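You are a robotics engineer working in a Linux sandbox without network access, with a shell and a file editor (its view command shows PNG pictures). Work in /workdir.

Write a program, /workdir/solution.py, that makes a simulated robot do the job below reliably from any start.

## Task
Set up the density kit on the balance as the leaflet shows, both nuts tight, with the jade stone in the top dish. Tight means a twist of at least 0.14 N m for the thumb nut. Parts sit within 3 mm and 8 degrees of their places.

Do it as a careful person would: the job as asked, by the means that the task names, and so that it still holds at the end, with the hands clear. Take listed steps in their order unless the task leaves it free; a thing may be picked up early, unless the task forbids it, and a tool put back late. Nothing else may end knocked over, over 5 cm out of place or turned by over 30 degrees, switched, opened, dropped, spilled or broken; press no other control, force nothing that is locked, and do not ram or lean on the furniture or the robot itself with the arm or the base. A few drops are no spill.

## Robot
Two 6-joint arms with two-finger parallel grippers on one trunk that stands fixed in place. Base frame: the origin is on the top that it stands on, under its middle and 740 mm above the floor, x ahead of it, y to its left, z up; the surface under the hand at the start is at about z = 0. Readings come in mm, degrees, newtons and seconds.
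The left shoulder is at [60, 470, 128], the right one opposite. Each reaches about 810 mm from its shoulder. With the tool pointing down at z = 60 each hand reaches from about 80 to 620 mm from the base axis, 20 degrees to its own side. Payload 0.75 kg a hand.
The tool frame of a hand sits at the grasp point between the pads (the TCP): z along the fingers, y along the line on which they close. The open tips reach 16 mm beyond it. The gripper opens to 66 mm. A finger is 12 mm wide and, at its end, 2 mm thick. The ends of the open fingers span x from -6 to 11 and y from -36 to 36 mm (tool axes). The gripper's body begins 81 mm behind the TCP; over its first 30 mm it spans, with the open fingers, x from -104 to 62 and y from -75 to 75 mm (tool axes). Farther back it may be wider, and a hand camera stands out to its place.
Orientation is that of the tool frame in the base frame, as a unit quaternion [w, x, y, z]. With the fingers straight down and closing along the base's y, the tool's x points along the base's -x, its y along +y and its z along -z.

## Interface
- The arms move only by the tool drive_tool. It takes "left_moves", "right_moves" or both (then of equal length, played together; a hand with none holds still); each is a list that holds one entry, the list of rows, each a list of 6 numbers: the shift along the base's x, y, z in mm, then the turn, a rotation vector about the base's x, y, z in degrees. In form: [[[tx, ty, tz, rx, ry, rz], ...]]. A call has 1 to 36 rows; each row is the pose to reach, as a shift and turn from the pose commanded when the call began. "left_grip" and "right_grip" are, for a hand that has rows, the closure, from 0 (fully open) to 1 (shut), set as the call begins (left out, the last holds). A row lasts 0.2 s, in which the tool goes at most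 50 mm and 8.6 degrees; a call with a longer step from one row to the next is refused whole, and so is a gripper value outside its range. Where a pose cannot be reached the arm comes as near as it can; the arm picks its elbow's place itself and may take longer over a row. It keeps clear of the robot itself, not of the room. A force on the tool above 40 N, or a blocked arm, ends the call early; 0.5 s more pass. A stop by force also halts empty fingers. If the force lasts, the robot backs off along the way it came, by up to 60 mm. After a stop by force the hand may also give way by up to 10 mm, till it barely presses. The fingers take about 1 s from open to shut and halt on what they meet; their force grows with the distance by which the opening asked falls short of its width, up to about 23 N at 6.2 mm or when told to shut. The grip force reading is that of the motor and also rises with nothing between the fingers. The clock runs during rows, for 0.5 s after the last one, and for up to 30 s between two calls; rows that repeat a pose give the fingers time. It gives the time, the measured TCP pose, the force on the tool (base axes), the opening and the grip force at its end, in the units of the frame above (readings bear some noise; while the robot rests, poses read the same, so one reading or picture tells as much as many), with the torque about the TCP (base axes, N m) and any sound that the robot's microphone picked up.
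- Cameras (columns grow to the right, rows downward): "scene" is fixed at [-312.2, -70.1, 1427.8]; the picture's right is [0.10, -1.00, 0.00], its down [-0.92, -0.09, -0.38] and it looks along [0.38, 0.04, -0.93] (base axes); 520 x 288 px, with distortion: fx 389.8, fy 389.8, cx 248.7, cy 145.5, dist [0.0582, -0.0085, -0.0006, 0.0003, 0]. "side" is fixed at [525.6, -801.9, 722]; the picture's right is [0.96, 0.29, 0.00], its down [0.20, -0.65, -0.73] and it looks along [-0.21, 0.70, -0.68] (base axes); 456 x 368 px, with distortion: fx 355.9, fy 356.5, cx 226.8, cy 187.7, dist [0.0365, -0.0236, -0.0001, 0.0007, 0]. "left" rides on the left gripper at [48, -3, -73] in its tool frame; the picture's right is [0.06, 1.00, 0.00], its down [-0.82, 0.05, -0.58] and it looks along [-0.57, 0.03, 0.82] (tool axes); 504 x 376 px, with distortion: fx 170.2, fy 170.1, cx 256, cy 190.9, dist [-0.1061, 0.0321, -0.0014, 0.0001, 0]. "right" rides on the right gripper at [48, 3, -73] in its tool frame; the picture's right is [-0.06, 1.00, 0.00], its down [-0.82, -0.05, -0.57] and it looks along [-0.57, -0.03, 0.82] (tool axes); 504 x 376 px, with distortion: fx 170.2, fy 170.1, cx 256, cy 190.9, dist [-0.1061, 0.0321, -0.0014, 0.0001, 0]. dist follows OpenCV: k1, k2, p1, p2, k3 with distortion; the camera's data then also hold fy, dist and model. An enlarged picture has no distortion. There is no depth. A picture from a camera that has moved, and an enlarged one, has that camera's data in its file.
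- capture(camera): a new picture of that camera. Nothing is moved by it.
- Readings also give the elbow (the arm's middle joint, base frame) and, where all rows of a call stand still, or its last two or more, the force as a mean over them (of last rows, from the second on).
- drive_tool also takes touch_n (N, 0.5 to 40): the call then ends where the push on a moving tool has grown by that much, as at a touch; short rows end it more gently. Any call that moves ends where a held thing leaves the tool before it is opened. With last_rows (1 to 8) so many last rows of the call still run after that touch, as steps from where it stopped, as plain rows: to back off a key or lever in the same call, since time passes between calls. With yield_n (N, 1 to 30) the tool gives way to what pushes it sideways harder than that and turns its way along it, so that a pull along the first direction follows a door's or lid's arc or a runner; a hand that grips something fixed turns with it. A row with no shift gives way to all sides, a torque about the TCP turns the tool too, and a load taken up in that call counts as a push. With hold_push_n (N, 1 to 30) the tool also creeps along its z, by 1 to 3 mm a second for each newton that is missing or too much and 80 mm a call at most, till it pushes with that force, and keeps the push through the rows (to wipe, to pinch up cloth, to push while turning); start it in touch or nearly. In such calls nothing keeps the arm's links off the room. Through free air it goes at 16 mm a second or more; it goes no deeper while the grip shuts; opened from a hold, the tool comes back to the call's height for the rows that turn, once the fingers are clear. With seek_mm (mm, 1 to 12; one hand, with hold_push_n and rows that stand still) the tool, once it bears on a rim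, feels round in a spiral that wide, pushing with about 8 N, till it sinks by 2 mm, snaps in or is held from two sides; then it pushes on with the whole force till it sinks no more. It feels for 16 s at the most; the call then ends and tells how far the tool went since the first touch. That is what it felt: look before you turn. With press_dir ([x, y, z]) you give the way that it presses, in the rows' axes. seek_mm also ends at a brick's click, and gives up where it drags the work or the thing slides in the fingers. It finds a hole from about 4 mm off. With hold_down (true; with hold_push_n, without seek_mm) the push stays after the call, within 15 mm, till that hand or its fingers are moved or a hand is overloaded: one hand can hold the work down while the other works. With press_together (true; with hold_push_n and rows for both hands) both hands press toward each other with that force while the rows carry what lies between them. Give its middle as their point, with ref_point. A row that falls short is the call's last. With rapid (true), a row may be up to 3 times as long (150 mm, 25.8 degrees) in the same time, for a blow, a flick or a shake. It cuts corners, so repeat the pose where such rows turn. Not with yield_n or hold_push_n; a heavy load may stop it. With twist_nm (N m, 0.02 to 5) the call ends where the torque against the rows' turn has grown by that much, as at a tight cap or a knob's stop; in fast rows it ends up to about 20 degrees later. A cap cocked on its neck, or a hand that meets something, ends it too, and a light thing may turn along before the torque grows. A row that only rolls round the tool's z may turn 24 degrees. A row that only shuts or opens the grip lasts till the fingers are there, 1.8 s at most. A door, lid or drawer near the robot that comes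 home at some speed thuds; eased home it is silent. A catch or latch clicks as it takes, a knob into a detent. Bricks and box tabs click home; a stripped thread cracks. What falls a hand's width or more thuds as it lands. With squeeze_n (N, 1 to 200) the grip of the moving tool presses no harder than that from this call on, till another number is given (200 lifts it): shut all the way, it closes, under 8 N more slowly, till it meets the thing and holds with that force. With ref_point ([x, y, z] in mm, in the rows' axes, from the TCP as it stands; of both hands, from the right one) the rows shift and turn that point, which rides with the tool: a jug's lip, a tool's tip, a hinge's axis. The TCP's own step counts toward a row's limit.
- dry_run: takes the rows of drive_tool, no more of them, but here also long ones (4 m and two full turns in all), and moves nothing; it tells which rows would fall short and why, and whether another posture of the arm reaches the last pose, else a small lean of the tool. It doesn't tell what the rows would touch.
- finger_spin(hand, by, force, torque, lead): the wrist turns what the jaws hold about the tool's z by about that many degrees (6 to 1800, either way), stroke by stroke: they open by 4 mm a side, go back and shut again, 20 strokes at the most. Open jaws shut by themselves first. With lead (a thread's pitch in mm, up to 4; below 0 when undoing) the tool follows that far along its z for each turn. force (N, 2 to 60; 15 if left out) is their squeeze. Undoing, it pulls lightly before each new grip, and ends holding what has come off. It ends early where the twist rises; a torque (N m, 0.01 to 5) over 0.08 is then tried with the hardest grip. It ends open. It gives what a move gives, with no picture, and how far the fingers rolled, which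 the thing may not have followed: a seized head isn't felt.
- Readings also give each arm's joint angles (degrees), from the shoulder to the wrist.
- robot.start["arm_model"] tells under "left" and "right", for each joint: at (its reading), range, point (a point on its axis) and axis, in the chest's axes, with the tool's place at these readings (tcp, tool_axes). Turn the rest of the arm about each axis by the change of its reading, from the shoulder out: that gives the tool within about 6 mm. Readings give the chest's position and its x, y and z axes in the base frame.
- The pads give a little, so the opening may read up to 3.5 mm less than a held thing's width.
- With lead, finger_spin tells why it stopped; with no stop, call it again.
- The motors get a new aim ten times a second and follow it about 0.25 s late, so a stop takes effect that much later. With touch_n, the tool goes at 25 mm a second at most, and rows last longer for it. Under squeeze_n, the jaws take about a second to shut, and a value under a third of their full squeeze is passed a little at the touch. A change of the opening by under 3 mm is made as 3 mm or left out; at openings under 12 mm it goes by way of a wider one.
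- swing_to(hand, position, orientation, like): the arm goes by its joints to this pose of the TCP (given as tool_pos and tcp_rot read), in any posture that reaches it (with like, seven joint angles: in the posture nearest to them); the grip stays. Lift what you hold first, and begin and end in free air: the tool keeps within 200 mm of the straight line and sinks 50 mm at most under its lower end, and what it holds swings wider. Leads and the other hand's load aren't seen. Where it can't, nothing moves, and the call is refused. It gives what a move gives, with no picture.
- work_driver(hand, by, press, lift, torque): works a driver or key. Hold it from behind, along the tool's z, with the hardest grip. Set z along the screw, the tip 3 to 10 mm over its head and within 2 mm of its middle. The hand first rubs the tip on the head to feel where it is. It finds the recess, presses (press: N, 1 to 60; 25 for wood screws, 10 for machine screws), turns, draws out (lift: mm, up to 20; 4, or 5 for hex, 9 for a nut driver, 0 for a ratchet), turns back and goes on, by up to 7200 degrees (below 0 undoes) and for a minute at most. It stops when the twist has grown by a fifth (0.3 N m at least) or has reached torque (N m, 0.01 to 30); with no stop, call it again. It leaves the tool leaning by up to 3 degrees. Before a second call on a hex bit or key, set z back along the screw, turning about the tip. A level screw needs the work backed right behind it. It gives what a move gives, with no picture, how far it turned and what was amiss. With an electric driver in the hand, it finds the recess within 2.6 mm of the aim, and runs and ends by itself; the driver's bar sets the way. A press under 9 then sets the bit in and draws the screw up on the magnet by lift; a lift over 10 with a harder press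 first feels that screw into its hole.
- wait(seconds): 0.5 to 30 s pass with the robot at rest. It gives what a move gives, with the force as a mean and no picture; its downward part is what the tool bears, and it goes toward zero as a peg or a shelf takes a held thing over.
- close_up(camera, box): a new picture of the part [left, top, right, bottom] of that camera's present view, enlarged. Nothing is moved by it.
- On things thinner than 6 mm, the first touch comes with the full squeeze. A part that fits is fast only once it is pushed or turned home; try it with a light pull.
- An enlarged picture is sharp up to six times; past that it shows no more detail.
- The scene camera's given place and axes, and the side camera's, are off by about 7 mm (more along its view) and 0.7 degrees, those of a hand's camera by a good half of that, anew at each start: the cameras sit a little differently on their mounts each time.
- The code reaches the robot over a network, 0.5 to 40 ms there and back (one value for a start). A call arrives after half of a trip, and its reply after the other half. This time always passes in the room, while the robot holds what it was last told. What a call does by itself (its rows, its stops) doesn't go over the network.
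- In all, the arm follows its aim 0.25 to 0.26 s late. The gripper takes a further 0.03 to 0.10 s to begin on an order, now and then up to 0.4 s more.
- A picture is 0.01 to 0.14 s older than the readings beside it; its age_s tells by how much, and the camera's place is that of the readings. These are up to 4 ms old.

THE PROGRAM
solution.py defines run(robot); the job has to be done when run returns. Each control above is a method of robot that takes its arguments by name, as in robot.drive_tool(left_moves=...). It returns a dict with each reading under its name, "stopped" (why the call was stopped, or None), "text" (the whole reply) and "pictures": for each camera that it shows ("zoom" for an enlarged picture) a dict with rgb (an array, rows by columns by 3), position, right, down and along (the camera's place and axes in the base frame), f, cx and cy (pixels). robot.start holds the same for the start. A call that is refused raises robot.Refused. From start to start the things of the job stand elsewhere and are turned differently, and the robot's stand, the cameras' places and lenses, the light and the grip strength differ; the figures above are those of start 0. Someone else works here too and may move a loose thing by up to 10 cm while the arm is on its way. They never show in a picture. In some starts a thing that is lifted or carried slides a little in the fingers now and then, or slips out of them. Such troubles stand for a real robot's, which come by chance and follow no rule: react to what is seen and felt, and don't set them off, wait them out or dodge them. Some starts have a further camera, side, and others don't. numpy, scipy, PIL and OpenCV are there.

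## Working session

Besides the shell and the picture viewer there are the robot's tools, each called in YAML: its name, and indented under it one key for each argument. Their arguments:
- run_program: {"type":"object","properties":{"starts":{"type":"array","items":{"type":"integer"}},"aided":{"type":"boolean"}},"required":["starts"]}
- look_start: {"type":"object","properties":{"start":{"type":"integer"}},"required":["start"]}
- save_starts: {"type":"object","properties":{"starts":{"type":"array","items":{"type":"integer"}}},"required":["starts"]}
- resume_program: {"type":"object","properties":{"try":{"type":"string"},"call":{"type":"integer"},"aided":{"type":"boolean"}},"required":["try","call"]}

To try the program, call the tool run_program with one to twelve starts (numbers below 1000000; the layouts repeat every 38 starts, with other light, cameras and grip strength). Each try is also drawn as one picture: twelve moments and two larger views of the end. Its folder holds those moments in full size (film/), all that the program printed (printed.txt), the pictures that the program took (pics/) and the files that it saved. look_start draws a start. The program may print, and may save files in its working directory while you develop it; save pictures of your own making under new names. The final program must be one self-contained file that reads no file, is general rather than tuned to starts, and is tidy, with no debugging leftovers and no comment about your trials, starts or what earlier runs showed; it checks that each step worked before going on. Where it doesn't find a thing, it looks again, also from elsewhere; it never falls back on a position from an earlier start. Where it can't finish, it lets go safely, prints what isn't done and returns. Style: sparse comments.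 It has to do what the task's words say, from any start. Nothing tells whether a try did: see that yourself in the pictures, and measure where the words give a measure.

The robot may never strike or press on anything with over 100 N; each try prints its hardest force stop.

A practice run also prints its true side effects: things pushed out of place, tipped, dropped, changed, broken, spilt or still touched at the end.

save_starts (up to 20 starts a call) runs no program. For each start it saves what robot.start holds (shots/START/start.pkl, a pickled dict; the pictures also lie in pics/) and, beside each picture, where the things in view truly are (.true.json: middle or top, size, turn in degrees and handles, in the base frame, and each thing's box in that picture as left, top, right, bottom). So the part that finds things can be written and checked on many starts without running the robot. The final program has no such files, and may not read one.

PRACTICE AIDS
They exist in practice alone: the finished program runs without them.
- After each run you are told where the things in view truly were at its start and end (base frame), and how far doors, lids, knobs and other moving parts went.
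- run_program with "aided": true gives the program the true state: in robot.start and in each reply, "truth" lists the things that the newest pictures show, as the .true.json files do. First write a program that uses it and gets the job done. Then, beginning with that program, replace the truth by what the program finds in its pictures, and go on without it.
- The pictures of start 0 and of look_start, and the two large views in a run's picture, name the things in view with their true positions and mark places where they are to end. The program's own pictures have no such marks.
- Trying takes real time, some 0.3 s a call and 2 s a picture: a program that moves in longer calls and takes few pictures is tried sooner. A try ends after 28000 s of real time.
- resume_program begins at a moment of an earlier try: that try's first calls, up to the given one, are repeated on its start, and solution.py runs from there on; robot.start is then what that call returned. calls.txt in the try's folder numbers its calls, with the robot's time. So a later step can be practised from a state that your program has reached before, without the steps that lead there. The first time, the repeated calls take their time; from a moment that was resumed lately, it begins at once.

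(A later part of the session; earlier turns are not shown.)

View /workdir/tmp/a.png

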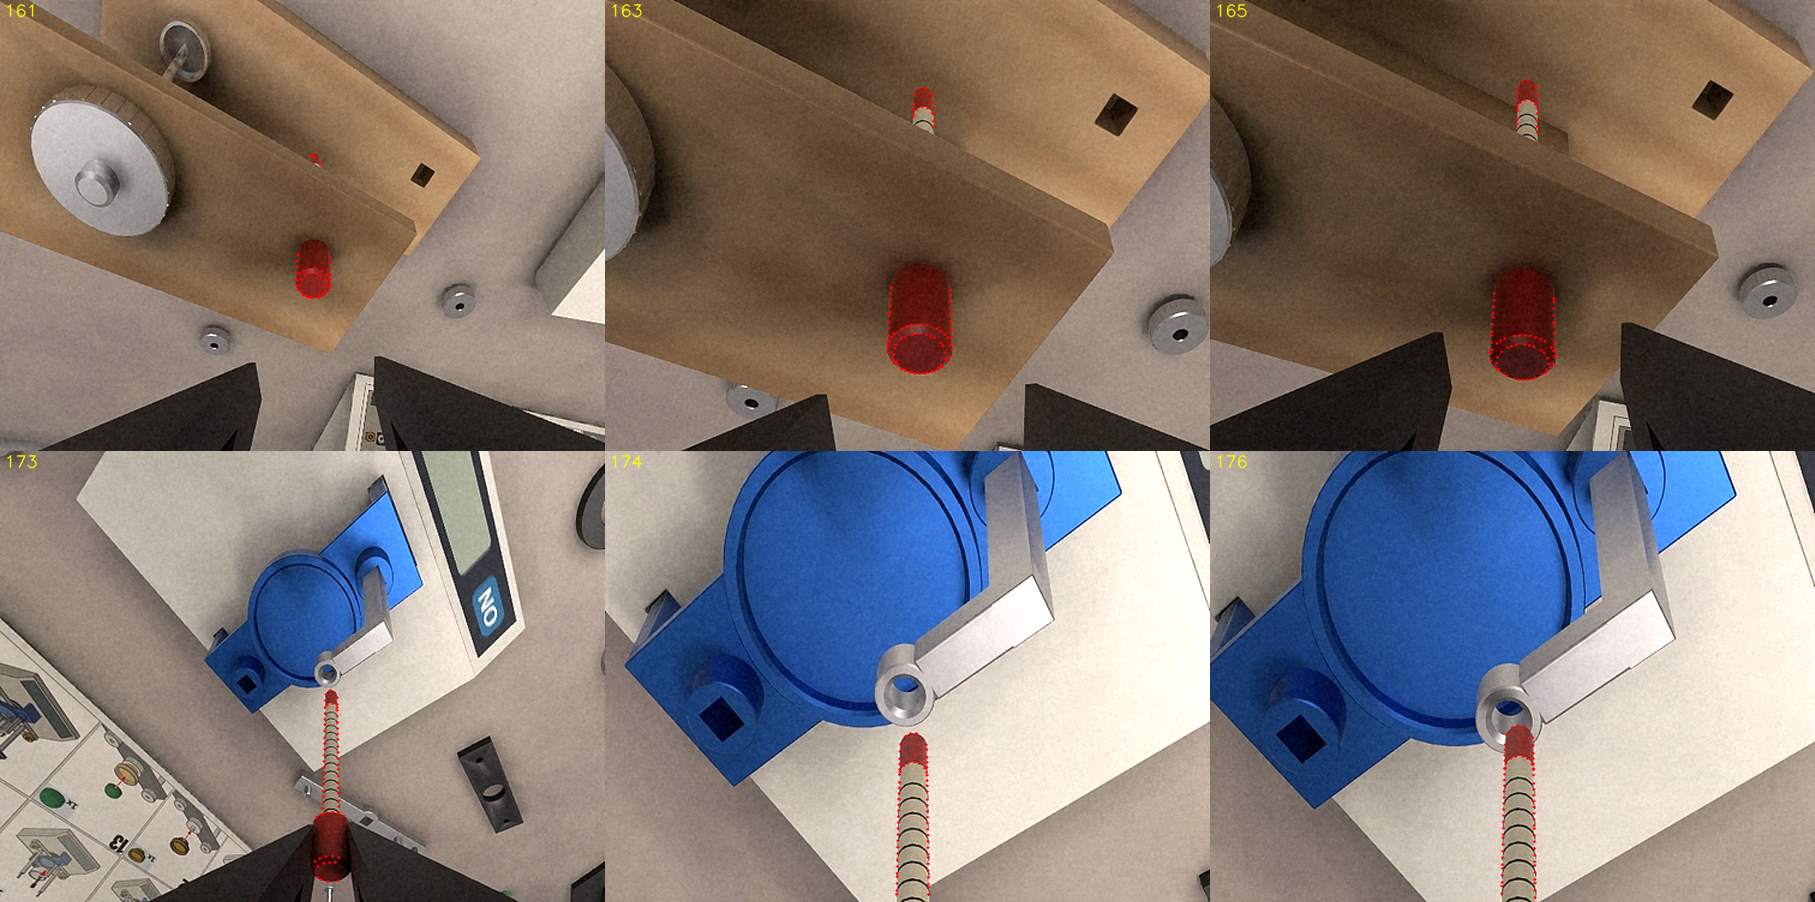

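```bash
cd /workdir && ls && wc -l src/*.py && cat build.py && cat ed.py
```

```text
an1.py
an4.py
an5.py
an6.py
an_calls.py
an_dry.py
an_id.py
an_lag.py
an_nut.py
build.py
cal_data.py
cal_fit.py
calls.py
dev.py
dev_tail.py
ed.py
exp1.py
exp2.py
exp3.py
exp4.py
exp_common.py
m_bal.py
m_fing.py
m_hang.py
m_leaf.py
m_parts.py
m_th.py
main_a.py
main_id.py
main_x.py
mont.py
off.py
pics
plans.py
recs.py
runs
sheet.py
shots
solution.py
src
start0
svy.py
t_det0.py
t_plan.py
t_why.py
tmp
truth.py
v.py
  152 src/a_kin.py
  455 src/b_vision.py
  212 src/c_models.py
  130 src/d_belief.py
  186 src/e_arm.py
  255 src/f_plan.py
   83 src/g_eyes.py
  401 src/h_job.py
 1874 total
import sys,glob
def core(): return ''.join(open(f).read() for f in sorted(glob.glob('/workdir/src/*.py')))
if __name__=='__main__':
    if sys.argv[1]=='final': src=core()
    else:
        res=repr('/workdir/runs/'+sys.argv[2]) if len(sys.argv)>2 and sys.argv[2]!='-' else 'None'
        src='import faulthandler; faulthandler.dump_traceback_later(6000, exit=True)\n'+core()+open('dev_tail.py').read()+f'\nRESUME={res}\nARGS={sys.argv[3:]!r}\n'+open(sys.argv[1]).read()
    compile(src,'solution.py','exec'); open('/workdir/solution.py','w').write(src); print('built',len(src.split('\n')),'lines')
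def sub(f,a,b,n=1):
    f=f if '.' in f else __import__('glob').glob(f'/workdir/src/{f}_*.py')[0]
    s=open(f).read(); assert s.count(a)>=1,(f,a); open(f,'w').write(s.replace(a,b) if n==0 else s.replace(a,b,n))
def between(f,a,b,new):
    """Replace from the text a up to (not including) the text b."""
    f=f if '.' in f else __import__('glob').glob(f'/workdir/src/{f}_*.py')[0]
    s=open(f).read(); i=s.index(a); j=len(s) if b is None else s.index(b,i+1); open(f,'w').write(s[:i]+new+s[j:])
```

```bash
cd /workdir && cat src/a_*.py src/b_*.py
```

```text
from types import SimpleNamespace

import cv2
import numpy as np
from scipy.spatial import ConvexHull
from scipy.spatial.transform import Rotation

# ---------------------------------------------------------------- poses (4x4, mm and degrees)
UP = np.array([0.0, 0.0, 1.0])


def unit(v):
    v = np.asarray(v, float)
    return v / np.maximum(np.linalg.norm(v, axis=-1, keepdims=True), 1e-12)


def norm(v):
    return float(np.linalg.norm(v))


def wrap(a, period=360.0):
    return (a + period / 2) % period - period / 2


def pose(p=(0, 0, 0), R=None):
    T = np.eye(4)
    T[:3, 3] = p
    if R is not None:
        T[:3, :3] = R
    return T


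def shift(x=0.0, y=0.0, z=0.0):
    return pose((x, y, z))


def raised(T, height):
    return shift(z=height) @ T


def turn(v):
    return pose(R=cv2.Rodrigues(np.radians(np.asarray(v, float)))[0])


def _axis_turn(a, i, j):
    c, s = np.cos(np.radians(a)), np.sin(np.radians(a))
    T = np.eye(4)
    T[i, i] = T[j, j] = c
    T[j, i], T[i, j] = s, -s
    return T


def rx(a):
    return _axis_turn(a, 1, 2)


def ry(a):
    return _axis_turn(a, 2, 0)


def rz(a):
    return _axis_turn(a, 0, 1)


def inv(T):
    return pose(-T[:3, :3].T @ T[:3, 3], T[:3, :3].T)


def apply(T, P):
    return np.asarray(P, float) @ T[:3, :3].T + T[:3, 3]


def rotvec(T):
    return Rotation.from_matrix(T[:3, :3]).as_rotvec(degrees=True)


def diff(A, B):
    """Shift and turn, in the outer frame, that take pose B to pose A."""
    return np.r_[A[:3, 3] - B[:3, 3], rotvec(A[:3, :3] @ B[:3, :3].T)]


def moved(T, d):
    return pose(T[:3, 3] + d[:3], turn(d[3:])[:3, :3] @ T[:3, :3])


def yaw_of(T):
    return float(np.degrees(np.arctan2(T[1, 0] - T[0, 1], T[0, 0] + T[1, 1])))


def angle(a, b):
    return float(np.degrees(np.arccos(np.clip(unit(a) @ unit(b), -1, 1))))


def from_quat(p, q):
    return pose(p, Rotation.from_quat([q[1], q[2], q[3], q[0]]).as_matrix())


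def to_quat(T):
    x, y, z, w = Rotation.from_matrix(T[:3, :3]).as_quat()
    return [float(w), float(x), float(y), float(z)]


# ---------------------------------------------------------------- the arms' geometry
UPPER, FORE, HAND = (59.55, 0, 300.0), 300.0, 199.7
Q_LOW = np.array([-175, -104, 2, -175, -105, -175.0])
Q_HIGH = np.array([175, 70, 178, 175, 126, 175.0])


def chain(base, q):
    """Frames of the six joints and of the TCP."""
    out, T = [], pose(base)
    for step in (rz(q[0]), ry(q[1]), pose(UPPER) @ ry(q[2]), shift(z=FORE) @ rz(q[3]), ry(q[4]), rz(q[5]),
                 shift(z=HAND)):
        T = T @ step
        out.append(T)
    return out


def fk(base, q):
    return chain(base, q)[-1]


def jacobian(base, q):
    """TCP shift (mm) and turn (degrees) for one degree of each joint."""
    F = chain(base, q)
    axes = np.array([F[j][:3, k] for j, k in enumerate((2, 1, 1, 2, 1, 2))])
    arms = F[6][:3, 3] - np.array([f[:3, 3] for f in F[:6]])
    return np.vstack([np.radians(np.cross(axes, arms)).T, axes.T])


def ik(base, T, near=None):
    """Elbow-up joint angles for a TCP pose, or None out of reach."""
    w = T[:3, 3] - HAND * T[:3, 2] - base
    up, r, d = np.hypot(UPPER[0], UPPER[2]), np.hypot(w[0], w[1]), norm(w)
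    if not 60 < d < up + FORE - 0.2:
        return None
    inner = np.degrees(np.arccos((up * up + d * d - FORE * FORE) / (2 * up * d)))
    bend = 180 - np.degrees(np.arccos((up * up + FORE * FORE - d * d) / (2 * up * FORE)))
    crook = np.degrees(np.arctan2(UPPER[0], UPPER[2]))
    q1 = np.degrees(np.arctan2(w[1], w[0]))
    q2 = np.degrees(np.arctan2(r, w[2])) - inner - crook
    q3 = bend + crook
    M = (rz(q1) @ ry(q2 + q3))[:3, :3].T @ T[:3, :3]
    q5 = np.degrees(np.arccos(np.clip(M[2, 2], -1, 1)))
    q4 = np.degrees(np.arctan2(M[1, 2], M[0, 2]))
    q6 = np.degrees(np.arctan2(M[2, 1], -M[2, 0]))
    q = np.array([q1, q2, q3, q4, q5, q6])
    if near is not None:
        if near[4] < 0:
            q[3:] = q4 + 180, -q5, q6 + 180
        q[[3, 5]] = near[[3, 5]] + wrap(q[[3, 5]] - near[[3, 5]])
    return q


# ---------------------------------------------------------------- solid models
class Shape:
    """Edges to match in pictures, and convex solids that hide things and take up room."""

    def __init__(self, clear=False):
        self.rows, self.cones, self.solids, self.blocks, self.corners, self.count_edges = [], [], [], [], [], 0
        self.clear, self._edges, self._skin = clear, None, None

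    def count(self, length):
        return max(3, int(round(length / 0.8)))

    def _add(self, P, D, A, B, ds, w):
        n = len(P)
        cols = [np.broadcast_to(np.asarray(c, float), (n, 3)) for c in (P, D, A, B)]
        self.rows.append(np.hstack(cols + [np.full((n, 3), (ds, w, self.count_edges))]))
        self.count_edges += 1

    def line(self, a, b, n1, n2=None, w=1.0):
        a, b = np.asarray(a, float), np.asarray(b, float)
        n = self.count(norm(b - a))
        P = a + np.outer((np.arange(n) + 0.5) / n, b - a)
        self._add(P, unit(b - a), n1, n1 if n2 is None else n2, norm(b - a) / n, w)

    def loop(self, corners, normal=UP, w=1.0):
        for a, b in zip(corners, np.roll(corners, -1, axis=0)):
            self.line(a, b, normal, w=w)

    def circle(self, T, r, z, n1=(0, 1), n2=None, w=1.0, arc=(0, 360)):
        """A circle round T's z; the faces' normals are given as (outward, upward)."""
        span = np.radians(arc[1] - arc[0])
        n = max(self.count(span * r), int(span * 6))
        a = np.radians(arc[0]) + span * (np.arange(n) + 0.5) / n
        R = T[:3, :3]
        out = np.c_[np.cos(a), np.sin(a)] @ R[:, :2].T
        A, B = (m[0] * out + m[1] * R[:, 2] for m in (n1, n1 if n2 is None else n2))
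        self._add(T[:3, 3] + r * out + z * R[:, 2], np.cross(R[:, 2], out), A, B, span * r / n, w)

    def lathe(self, profile, T=np.eye(4), w=1.0, skip=(), smooth=()):
        """A turned body; the profile of (radius, height) runs up the outside and in over the top.

        Its smooth corners show only as part of the silhouette."""
        p = np.asarray(profile, float)
        d = unit(np.diff(p, axis=0))
        N = np.c_[d[:, 1], -d[:, 0]]
        bore, floor = p[p[:, 1] == p[:, 1].max()][-1, 0], p[-1, 1]
        for i, (r, z) in enumerate(p):
            if r > 0 and i not in skip:
                self.circle(T, r, z, N[max(i - 1, 0)], N[min(i, len(N) - 1)], -w if i in smooth else w)
        for (r0, z0), (r1, z1) in zip(p[:-1], p[1:]):
            if z1 - z0 > 0.05:
                if z1 - z0 > 1.6:
                    self.cones.append((T, r0, z0, r1, z1, w, self.count(z1 - z0)))
                for low, high, hole in ((z0, min(z1, floor), 0), (max(z0, floor), z1, bore)):
                    if high > low:
                        self.rod(min(r0, r1), low, high, T, hole)

    def rod(self, r, z0, z1, T=np.eye(4), bore=0.0):
        self.solids.append(('rod', inv(T), r, z0, z1, bore))
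        a = np.linspace(0, 2 * np.pi, 4 + min(int(1.3 * r), 28), endpoint=False)
        sides = [apply(T, [(x, y, z0), (x, y, z1)]) for x, y in r * np.c_[np.cos(a), np.sin(a)]]
        self.blocks.append(np.vstack(sides))
        for k, ends in enumerate(sides):
            self._trace(*ends, 12 if k % 3 == 0 else 1e4)

    def _trace(self, a, b, gap):
        self.corners.append(np.linspace(a, b, 2 + int(norm(b - a) / gap)))

    def hull(self, points, w=1.0, solid=True, keep=None):
        """A convex body. keep(a, b) picks the edges that show."""
        P = np.asarray(points, float)
        H = ConvexHull(P)
        if solid:
            self.solids.append(('hull', np.unique(H.equations.round(6), axis=0)))
            self.blocks.append(P)
        found = []
        for i, near in enumerate(H.neighbors):
            for j in near[near > i]:
                if H.equations[i, :3] @ H.equations[j, :3] < 0.999:
                    found.append((*sorted(set(H.simplices[i]) & set(H.simplices[j])), i, j))
        for a, b, i, j in sorted(found):
            if solid:
                self._trace(P[a], P[b], max(5.0, norm(P[a] - P[b]) / 30))
            if w and (keep is None or keep(P[a], P[b])):
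                self.line(P[a], P[b], H.equations[i, :3], H.equations[j, :3], w)

    def box(self, xs, ys, zs, **more):
        self.hull([(x, y, z) for x in xs for y in ys for z in zs], **more)

    def edges(self, eye):
        """Rows of point, tangent, two face normals, spacing, weight and edge number, as seen from eye."""
        if self._edges is None:
            self._edges = np.vstack(self.rows) if self.rows else np.zeros((0, 15))
        out = [self._edges]
        for k, (T, r0, z0, r1, z1, w, n) in enumerate(self.cones):
            e = apply(inv(T), eye)
            reach = r0 + (r1 - r0) * (e[2] - z0) / (z1 - z0)
            half = np.arccos(np.clip(reach / max(np.hypot(e[0], e[1]), 1e-6), -1, 1))
            for s in (0, 1):
                a = np.arctan2(e[1], e[0]) + (2 * s - 1) * half
                A, B = apply(T, [[r * np.cos(a), r * np.sin(a), z] for r, z in ((r0, z0), (r1, z1))])
                P = A + np.outer((np.arange(n) + 0.5) / n, B - A)
                v = unit(eye - P)
                tail = (norm(B - A) / n, w * (0.2 < half < 2.9), self.count_edges + 2 * k + s)
                out.append(np.hstack([P, np.tile(unit(B - A), (n, 1)), v, -v, np.tile(tail, (n, 1))]))
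        return np.vstack(out)

    def hides(self, P, eye, inset=0.12):
        """Whether the sight lines from the points to the eye pass through a solid."""
        hit = np.zeros(len(P), bool)
        V = eye - P
        low, high = self.skin()[1:]
        to = (low + high) / 2 - P
        t = np.clip((to * V).sum(1) / (V * V).sum(1), 0, 1)
        if self.clear or not (np.linalg.norm(to - t[:, None] * V, axis=1) < norm(high - low) / 2).any():
            return hit
        with np.errstate(divide='ignore', invalid='ignore'):
            for s in self.solids:
                if s[0] == 'hull':
                    rate = V @ s[1][:, :3].T
                    t = -(P @ s[1][:, :3].T + s[1][:, 3] + inset) / np.where(rate == 0, 1e-12, rate)
                    lo = np.where(rate < 0, t, 0).max(1)
                    hi = np.where(rate >= 0, t, 1).min(1)
                else:
                    p, v = apply(s[1], P), V @ s[1][:3, :3].T + 1e-9
                    a, b = (v[:, :2] ** 2).sum(1), (p[:, :2] * v[:, :2]).sum(1)
                    root = np.sqrt(b * b - a * ((p[:, :2] ** 2).sum(1) - (s[2] - inset) ** 2))
                    t0, t1 = (s[3] + inset - p[:, 2]) / v[:, 2], (s[4] - inset - p[:, 2]) / v[:, 2]
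                    lo = np.maximum((-b - root) / a, np.minimum(t0, t1))
                    hi = np.minimum((-b + root) / a, np.maximum(t0, t1))
                    if s[5]:
                        wide = [np.hypot(*(p + t[:, None] * v)[:, :2].T) for t in (np.maximum(lo, 0), np.minimum(hi, 1))]
                        hi = np.where(np.maximum(*wide) < s[5] + abs(inset), lo, hi)
                hit |= np.maximum(lo, 0) < np.minimum(hi, 1)
        return hit

    def skin(self):
        """Points along the solids' edges, and the corners of the box round them."""
        if self._skin is None:
            P = np.unique(np.vstack(self.corners).round(2), axis=0)
            self._skin = P, P.min(0), P.max(0)
        return self._skin

    def distance(self, P, limit):
        """About how near the points come to the solids, up to the limit."""
        low, high = self.skin()[1:]
        P = P[((P > low - limit) & (P < high + limit)).all(1)]
        if not len(P):
            return limit
        d = np.full(len(P), float(limit))
        for s in self.solids:
            if s[0] == 'hull':
                d = np.minimum(d, (P @ s[1][:, :3].T + s[1][:, 3]).max(1))
            else:
                p = apply(s[1], P)
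                r = np.hypot(p[:, 0], p[:, 1])
                side = np.maximum(r - s[2], s[5] - r) if s[5] else r - s[2]
                end = np.maximum(s[3] - p[:, 2], p[:, 2] - s[4])
                d = np.minimum(d, np.where((side > 0) & (end > 0), np.hypot(side, end), np.maximum(side, end)))
        return float(d.min())


def gap(a, A, b, B, limit):
    """The room between the shapes a and b at the poses A and B, up to the limit."""
    (Pa, a0, a1), (Pb, b0, b1) = a.skin(), b.skin()
    if norm(apply(A, (a0 + a1) / 2) - apply(B, (b0 + b1) / 2)) > (norm(a1 - a0) + norm(b1 - b0)) / 2 + limit:
        return limit
    T = inv(B) @ A
    return min(b.distance(apply(T, Pa), limit), a.distance(apply(inv(T), Pb), limit))


# ---------------------------------------------------------------- pictures
class Picture:
    def __init__(self, data):
        self.rgb = np.ascontiguousarray(data['rgb'])
        self.h, self.w = self.rgb.shape[:2]
        self.f = np.array([data['f'], data.get('fy', data['f'])])
        self.c = np.array([data['cx'], data['cy']])
        self.dist = np.array(data.get('dist', np.zeros(5)), float)
        U, _, Vt = np.linalg.svd(np.c_[data['right'], data['down'], data['along']])
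        self.given = pose(data['position'], U @ Vt)
        # The square root evens out the grain between light and dark parts.
        self.img = cv2.GaussianBlur(np.sqrt(self.rgb.astype(np.float32) + 12) * 22, (0, 0), 0.6)
        self.grain = max(0.25, float(np.median(np.abs(np.diff(self.img[::3], axis=1)))))
        self.claimed, self._slopes = np.zeros((self.h, self.w), np.float32), {}

    def claim(self, o):
        """Marks the outline's edges as explained, so that other things do not latch onto them."""
        ends = np.round(16 * np.stack([o.u - 3 * o.t, o.u + 3 * o.t], 1)).astype(np.int32)
        cv2.polylines(self.claimed, list(ends), False, 1.0, 2, shift=4)

    def cover(self, parts):
        """The pixels that the shapes, at their poses in the camera's frame, fill."""
        mask = np.zeros((self.h, self.w), np.uint8)
        for shape, T in parts:
            for P in (apply(T, block) for block in shape.blocks):
                if P[:, 2].min() > 5:
                    cv2.fillConvexPoly(mask, cv2.convexHull(np.round(self.project(P)).astype(np.int32)), 1)
        return mask

    def project(self, P):
        """Pixels of points given in the camera's frame."""
        z = np.maximum(P[..., 2], 1e-3)
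        x, y = np.clip(P[..., 0] / z, -9, 9), np.clip(P[..., 1] / z, -9, 9)
        if self.dist.any():
            k1, k2, p1, p2, k3 = self.dist
            r2 = np.minimum(x * x + y * y, 5.0 if k2 >= 0 else 1.5)
            g = 1 + r2 * (k1 + r2 * (k2 + r2 * k3))
            x, y = x * g + 2 * p1 * x * y + p2 * (r2 + 2 * x * x), y * g + p1 * (r2 + 2 * y * y) + 2 * p2 * x * y
        return np.stack([x, y], -1) * self.f + self.c

    def inside(self, u, margin=3):
        return ((u > margin) & (u < np.array([self.w, self.h]) - 1 - margin)).all(-1)

    def pick(self, img, u):
        flat = np.asarray(u, np.float32).reshape(u.shape[0], -1, 2)
        return cv2.remap(img, flat, None, cv2.INTER_LINEAR, borderMode=cv2.BORDER_REPLICATE)

    def slopes(self, blur):
        """How surely an edge runs through each pixel, for normals in 12 directions."""
        if blur not in self._slopes:
            g = cv2.GaussianBlur(self.img, (0, 0), 0.9)
            gx, gy = (cv2.Sobel(g, cv2.CV_32F, i, 1 - i, ksize=3) / 8 for i in (1, 0))
            xx, xy, yy = (cv2.GaussianBlur(m.mean(2), (0, 0), 0.8) for m in (gx * gx, gx * gy, gy * gy))
            total = xx + yy + (0.7 * self.grain) ** 2
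            maps = []
            for a in np.radians(np.arange(12) * 30.0):
                m = np.maximum((xx - yy) * np.cos(a) + 2 * xy * np.sin(a), 0) / total
                m = m * m * (0.5 + 0.5 * total / (total + 9))
                if blur:
                    m = cv2.GaussianBlur(cv2.dilate(m, np.ones((2 * blur + 1,) * 2, np.uint8)), (0, 0), 0.6 * blur)
                maps.append(m - 0.5 * cv2.blur(m, (25 + 8 * blur,) * 2))
            self._slopes[blur] = np.array(maps)
        return self._slopes[blur]


def stitch(tiles):
    """One picture from enlarged parts of the same view."""
    f, (h, w) = tiles[0]['f'], tiles[0]['rgb'].shape[:2]
    spans = np.vstack([(np.array([(0, 0), (w, h)]) - (t['cx'], t['cy'])) * f / t['f'] for t in tiles])
    low, size = spans.min(0), tuple(int(n) for n in np.ptp(spans, axis=0))
    ramp = np.outer(*[np.minimum(np.arange(n) + 1, n - np.arange(n)) for n in (h, w)]).astype(np.float32)[..., None]
    total = 0
    for t in tiles:
        k = f / t['f']
        M = np.c_[k * np.eye(2), -low - k * np.array([t['cx'], t['cy']])]
        total = total + cv2.warpAffine(np.dstack([t['rgb'] * ramp, ramp]), M, size)
    return dict(tiles[0], rgb=(total[..., :3] / (total[..., 3:] + 1e-6)).astype(np.uint8), cx=-low[0], cy=-low[1])


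def outline(pic, shape, T, others=(), spacing=4.0):
    """Visible edge points of a shape whose pose in the camera's frame is T; others are (shape, pose)."""
    eye = inv(T)[:3, 3]
    E = shape.edges(eye)
    v = unit(eye - E[:, :3])
    f1, f2 = (v * E[:, 6:9]).sum(1), (v * E[:, 9:12]).sum(1)
    P = apply(T, E[:, :3])
    u = pic.project(P)
    t = (pic.project(apply(T, E[:, :3] + 0.05 * E[:, 3:6])) - u) / 0.05
    speed = np.linalg.norm(t, axis=1)
    weight = np.where(np.minimum(f1, f2) < 0, np.abs(E[:, 13]), 0.7 * E[:, 13])
    ok = (np.maximum(f1, f2) > 0.03) & (P[:, 2] > 15) & pic.inside(u) & (weight > 0)
    run = np.cumsum(speed * E[:, 12] * ok) / spacing
    i = np.flatnonzero(ok & (np.diff(np.floor(run), prepend=-1) > 0))
    i = i[~shape.hides(E[i, :3], eye)]
    for other, S in others:
        if len(i):
            i = i[~other.hides(apply(inv(S), P[i]), inv(S)[:3, 3], -0.6)]
    t = unit(t[i])
    return SimpleNamespace(index=i, X=E[i, :3], u=u[i], t=t, n=np.c_[-t[:, 1], t[:, 0]], w=weight[i],
                           edge=E[i, 14].astype(int), scale=pic.f[0] / P[i, 2])


def edges_near(pic, o, reach, most=5):
    """For each outline point: offsets and strengths of the picture's edges along its normal."""
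    d = np.arange(-reach - 1.5, reach + 1.51, 0.5)
    along = np.array([-2.0, -1.0, 0.0, 1.0, 2.0])
    u = (o.u[:, None, None] + d[:, None, None] * o.n[:, None, None] + along[:, None] * o.t[:, None, None])
    strip = pic.pick(pic.img, u).reshape(len(o.u), len(d), len(along), 3).mean(2)
    g = np.sqrt(((strip[:, 3:] + strip[:, 2:-1] - strip[:, 1:-2] - strip[:, :-3]) ** 2).mean(2)) / 2
    left, mid, right = g[:, :-2], g[:, 1:-1], g[:, 2:]
    peak = np.where((mid > left) & (mid >= right), mid, 0)
    at = d[2:-3] + 0.25 + 0.25 * (right - left) / np.maximum(2 * mid - left - right, 1e-6)
    top = np.argsort(-peak, axis=1)[:, :most]
    at, peak = np.take_along_axis(at, top, 1), np.take_along_axis(peak, top, 1)
    sure = peak ** 3 / (peak ** 3 + (1.3 * pic.grain) ** 3)
    sure = sure * (0.45 + 0.55 * peak / (peak + 6))
    at = np.where(peak > 0, at, 0)
    u = o.u[:, None] + at[..., None] * o.n[:, None]
    return at, sure * pic.inside(u, 1) * (1 - 0.7 * pic.pick(pic.claimed, u))


def twist(x):
    return pose(x[:3], turn(x[3:])[:3, :3])


def untwist(T):
    return np.r_[T[:3, 3], rotvec(T)]


def pixel_rates(pic, T, o):
    """Shift of the outline along its normals for a small twist of the shape in its own frame."""
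    P = apply(T, o.X)
    G = np.stack([((pic.project(P + 0.01 * T[:3, k]) - o.u) * o.n).sum(1) for k in range(3)], 1) / 0.01
    return np.hstack([G, np.radians(np.cross(o.X, G))])


def solve_edges(J, at, sure, w, info, mean, spreads):
    """Annealed robust fit of the parameters x, so that J x meets the edges; info and mean are the prior."""
    x = np.zeros(J.shape[1])
    for s in spreads:
        p = sure * np.exp(-0.5 * ((at - (J @ x)[:, None]) / s) ** 2)
        total = p.sum(1)
        target = (p * at).sum(1) / np.maximum(total, 1e-9)
        weight = w * total / (total + 0.25) / (s * s + 0.3)
        H = J.T @ (J * weight[:, None])
        x = np.linalg.solve(H + info, J.T @ (weight * target) + info @ mean)
    return x, H, total, target


def group_outline(pic, group, T, others, spacing=4.0):
    """The outline of several (shape, pose) that move as one, in the group's frame."""
    placed = [(s, T @ L) for s, L in group]
    parts = []
    for k, (s, L) in enumerate(group):
        o = outline(pic, s, T @ L, placed[:k] + placed[k + 1:] + list(others), spacing)
        o.X, o.edge, o.part = apply(L, o.X), o.edge + 1000 * k, np.full(len(o.w), k)
        parts.append(vars(o))
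    return SimpleNamespace(**{key: np.concatenate([p[key] for p in parts]) for key in parts[0]})


def candidates(pic, o, T, cov, keep=5, limit=12000):
    """Twists within the prior at which the outline lies best on edges."""
    if len(o.w) > 220:
        i = np.linspace(0, len(o.w) - 1, 220).astype(int)
        o = SimpleNamespace(**{k: v[i] for k, v in vars(o).items()})
    J, L = pixel_rates(pic, T, o), np.linalg.cholesky(cov + 1e-9 * np.eye(6))
    value, V = np.linalg.eigh(L.T @ J.T @ J @ L / len(J))
    px = np.sqrt(np.maximum(value, 1e-12))
    for blur in (0, 1, 2, 3, 5, 8):
        step = 1.0 + 0.9 * blur
        half = np.round(2.8 * px / step).astype(int)
        if np.prod(2.0 * half + 1) < 2.5 * limit:
            break
    if not half.any():
        return [np.zeros(6)], blur
    half = np.minimum(half, 30)
    Z = np.stack(np.meshgrid(*[np.arange(-h, h + 1) * step / s for h, s in zip(half, px)]), -1).reshape(-1, 6)
    Z = Z[(Z ** 2).sum(1) < 11]
    x = Z @ (L @ V).T
    maps = pic.slopes(blur)
    way = np.round(np.degrees(np.arctan2(o.n[:, 1], o.n[:, 0])) / 15).astype(int) % 12
    score = np.empty(len(x))
    for a in range(0, len(x), 1500):
        R = T[:3, :3] @ Rotation.from_rotvec(x[a:a + 1500, 3:], degrees=True).as_matrix()
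        P = o.X @ R.transpose(0, 2, 1) + apply(T, x[a:a + 1500, :3])[:, None]
        u = np.round(pic.project(P.astype(np.float32))).astype(int)
        got = maps[way, np.clip(u[..., 1], 0, pic.h - 1), np.clip(u[..., 0], 0, pic.w - 1)]
        score[a:a + 1500] = np.where(pic.inside(u, 1), got, 0.05) @ o.w / o.w.sum()
    score -= 0.003 * (Z ** 2).sum(1)
    out = []
    for _ in range(keep):
        b = int(score.argmax())
        if out and score[b] < 0.55 * top:
            break
        top = score[b] if not out else top
        out.append(x[b])
        score[np.linalg.norm((Z - Z[b]) * px, axis=1) < 2.2 * step] = -9
    return out, blur


def refine(views, group, T0, info, x0, spread):
    """Fit the group's pose to the edges in views, each a (picture, camera's pose, hiding shapes)."""
    T = T0 @ twist(x0)
    for spreads in ([spread, spread, 0.7 * spread], [0.6 * spread + 0.3, 1.1, 0.9], [0.9, 0.7, 0.6, 0.6]):
        rows = []
        for pic, C, others in views:
            o = group_outline(pic, group, inv(C) @ T, [(s, inv(C) @ S) for s, S in others])
            if len(o.w) > 2:
                crowd = np.bincount(o.edge)[o.edge]
                rows.append((pixel_rates(pic, inv(C) @ T, o), *edges_near(pic, o, np.ceil(2.2 * spreads[0] + 1)),
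                             o.w, 1 / (1 + crowd / 12)))
        if sum(len(r[0]) for r in rows) < 6:
            return None
        J, at, sure, w, share = (np.concatenate(c) for c in zip(*rows))
        x, H, total, target = solve_edges(J, at, sure, w * share, info, untwist(inv(T) @ T0), spreads)
        T = T @ twist(x)
    met = (sure * np.exp(-0.5 * ((at - (J @ x)[:, None]) / 0.75) ** 2)).max(1)
    off = untwist(inv(T0) @ T)
    return SimpleNamespace(T=T, H=H, score=float(met @ (w * share) / (w @ share)), count=len(w),
                           odd=float(off @ info @ off))


def fit(views, group, T0, cov, keep=4):
    """Search the first view for the group near the pose T0, then refine in all."""
    pic, C, others = views[0]
    o = group_outline(pic, group, inv(C) @ T0, [(s, inv(C) @ S) for s, S in others])
    if len(o.w) < 8:
        return None
    starts, blur = candidates(pic, o, inv(C) @ T0, cov, keep)
    info = np.linalg.inv(cov + 1e-6 * np.eye(6))
    fits = [f for f in (refine(views, group, T0, info, x, 1.5 + 0.9 * blur) for x in starts) if f]
    return max(fits, key=lambda f: f.score - 0.004 * f.odd, default=None)


def scan(pic, C, shape, rest, yaws, area, free, keep):
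    """Poses, within an area of the table, at which the shape's outline lies best on edges among the free pixels."""
    P = apply(rest, shape.skin()[0])
    radius, B = np.hypot(P[:, 0], P[:, 1]).max(), inv(C)
    scale = pic.f[0] / norm(np.r_[np.mean(area, 0), 0] - C[:3, 3])
    blur = int(np.clip(radius * scale / 20, 1, 5))
    step = (1.2 + 1.5 * blur) / scale
    maps = np.pad(pic.slopes(blur) * free, ((0, 0), (1, 1), (0, 0))).reshape(-1, pic.w)
    yaws = np.arange(*yaws, np.degrees(1.4 * step / radius)) if yaws[1] > yaws[0] else [0]
    cell = min(0.3 * C[2, 3], 150 * step)
    cuts = [np.array_split(np.arange(a, b, step), int(np.ceil((b - a) / cell))) for a, b in zip(*area)]
    found = []
    for xs, ys in ((xs, ys) for xs in cuts[0] for ys in cuts[1]):
        spots = np.stack(np.meshgrid(xs, ys, [0]), -1).reshape(-1, 3)
        spots = spots[pic.inside(pic.project(apply(B, spots)), -radius * scale / 2)]
        if not len(spots):
            continue
        middle = spots[np.linalg.norm(spots - spots.mean(0), axis=1).argmin()]
        D = (B[:3, :3] @ (spots - middle).T).astype(np.float32)
        for yaw in yaws:
            T = B @ pose(middle) @ rz(yaw) @ rest
            o = outline(pic, shape, T, spacing=max(4, radius * scale / 7))
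            if len(o.w) < 10:
                continue
            x, y, z = apply(T, o.X).T.astype(np.float32)[:, :, None] + D[:, None]
            way = np.round(np.degrees(np.arctan2(o.n[:, 1:], o.n[:, :1])) / 15) % 12
            z = float(pic.f[0]) / np.maximum(z, 1)
            rows = np.clip(y * z + float(pic.c[1] + 1), 0, pic.h + 1) + (way * (pic.h + 2)).astype(np.float32)
            got = cv2.remap(maps, x * z + float(pic.c[0]), rows, cv2.INTER_NEAREST)
            score = (o.w / (o.w.sum() + 5)).astype(np.float32) @ got
            for _ in range(keep if len(yaws) == 1 else 2):
                b = score.argmax()
                found.append((score[b], spots[b], yaw))
                score[np.hypot(spots[:, 0] - spots[b, 0], spots[:, 1] - spots[b, 1]) < 4 * step] = -9
    out = []
    for score, p, yaw in sorted(found, key=lambda f: -f[0]):
        if len(out) < keep and all(norm(p - q) + radius * np.radians(abs(wrap(yaw - a))) > 4 * step for q, a in out):
            out.append((p, yaw))
    return [pose(p) @ rz(yaw) @ rest for p, yaw in out], step, np.degrees(step / radius)


def adjoint(T):
    """Turns a twist in the frame T into the same motion in the outer frame."""
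    R, (x, y, z) = T[:3, :3], np.radians(T[:3, 3])
    return np.block([[R, np.array([[0, -z, y], [z, 0, -x], [-y, x, 0]]) @ R], [np.zeros((3, 3)), R]])


def spread(*s):
    return np.diag(np.square(np.asarray(s, float)))
```

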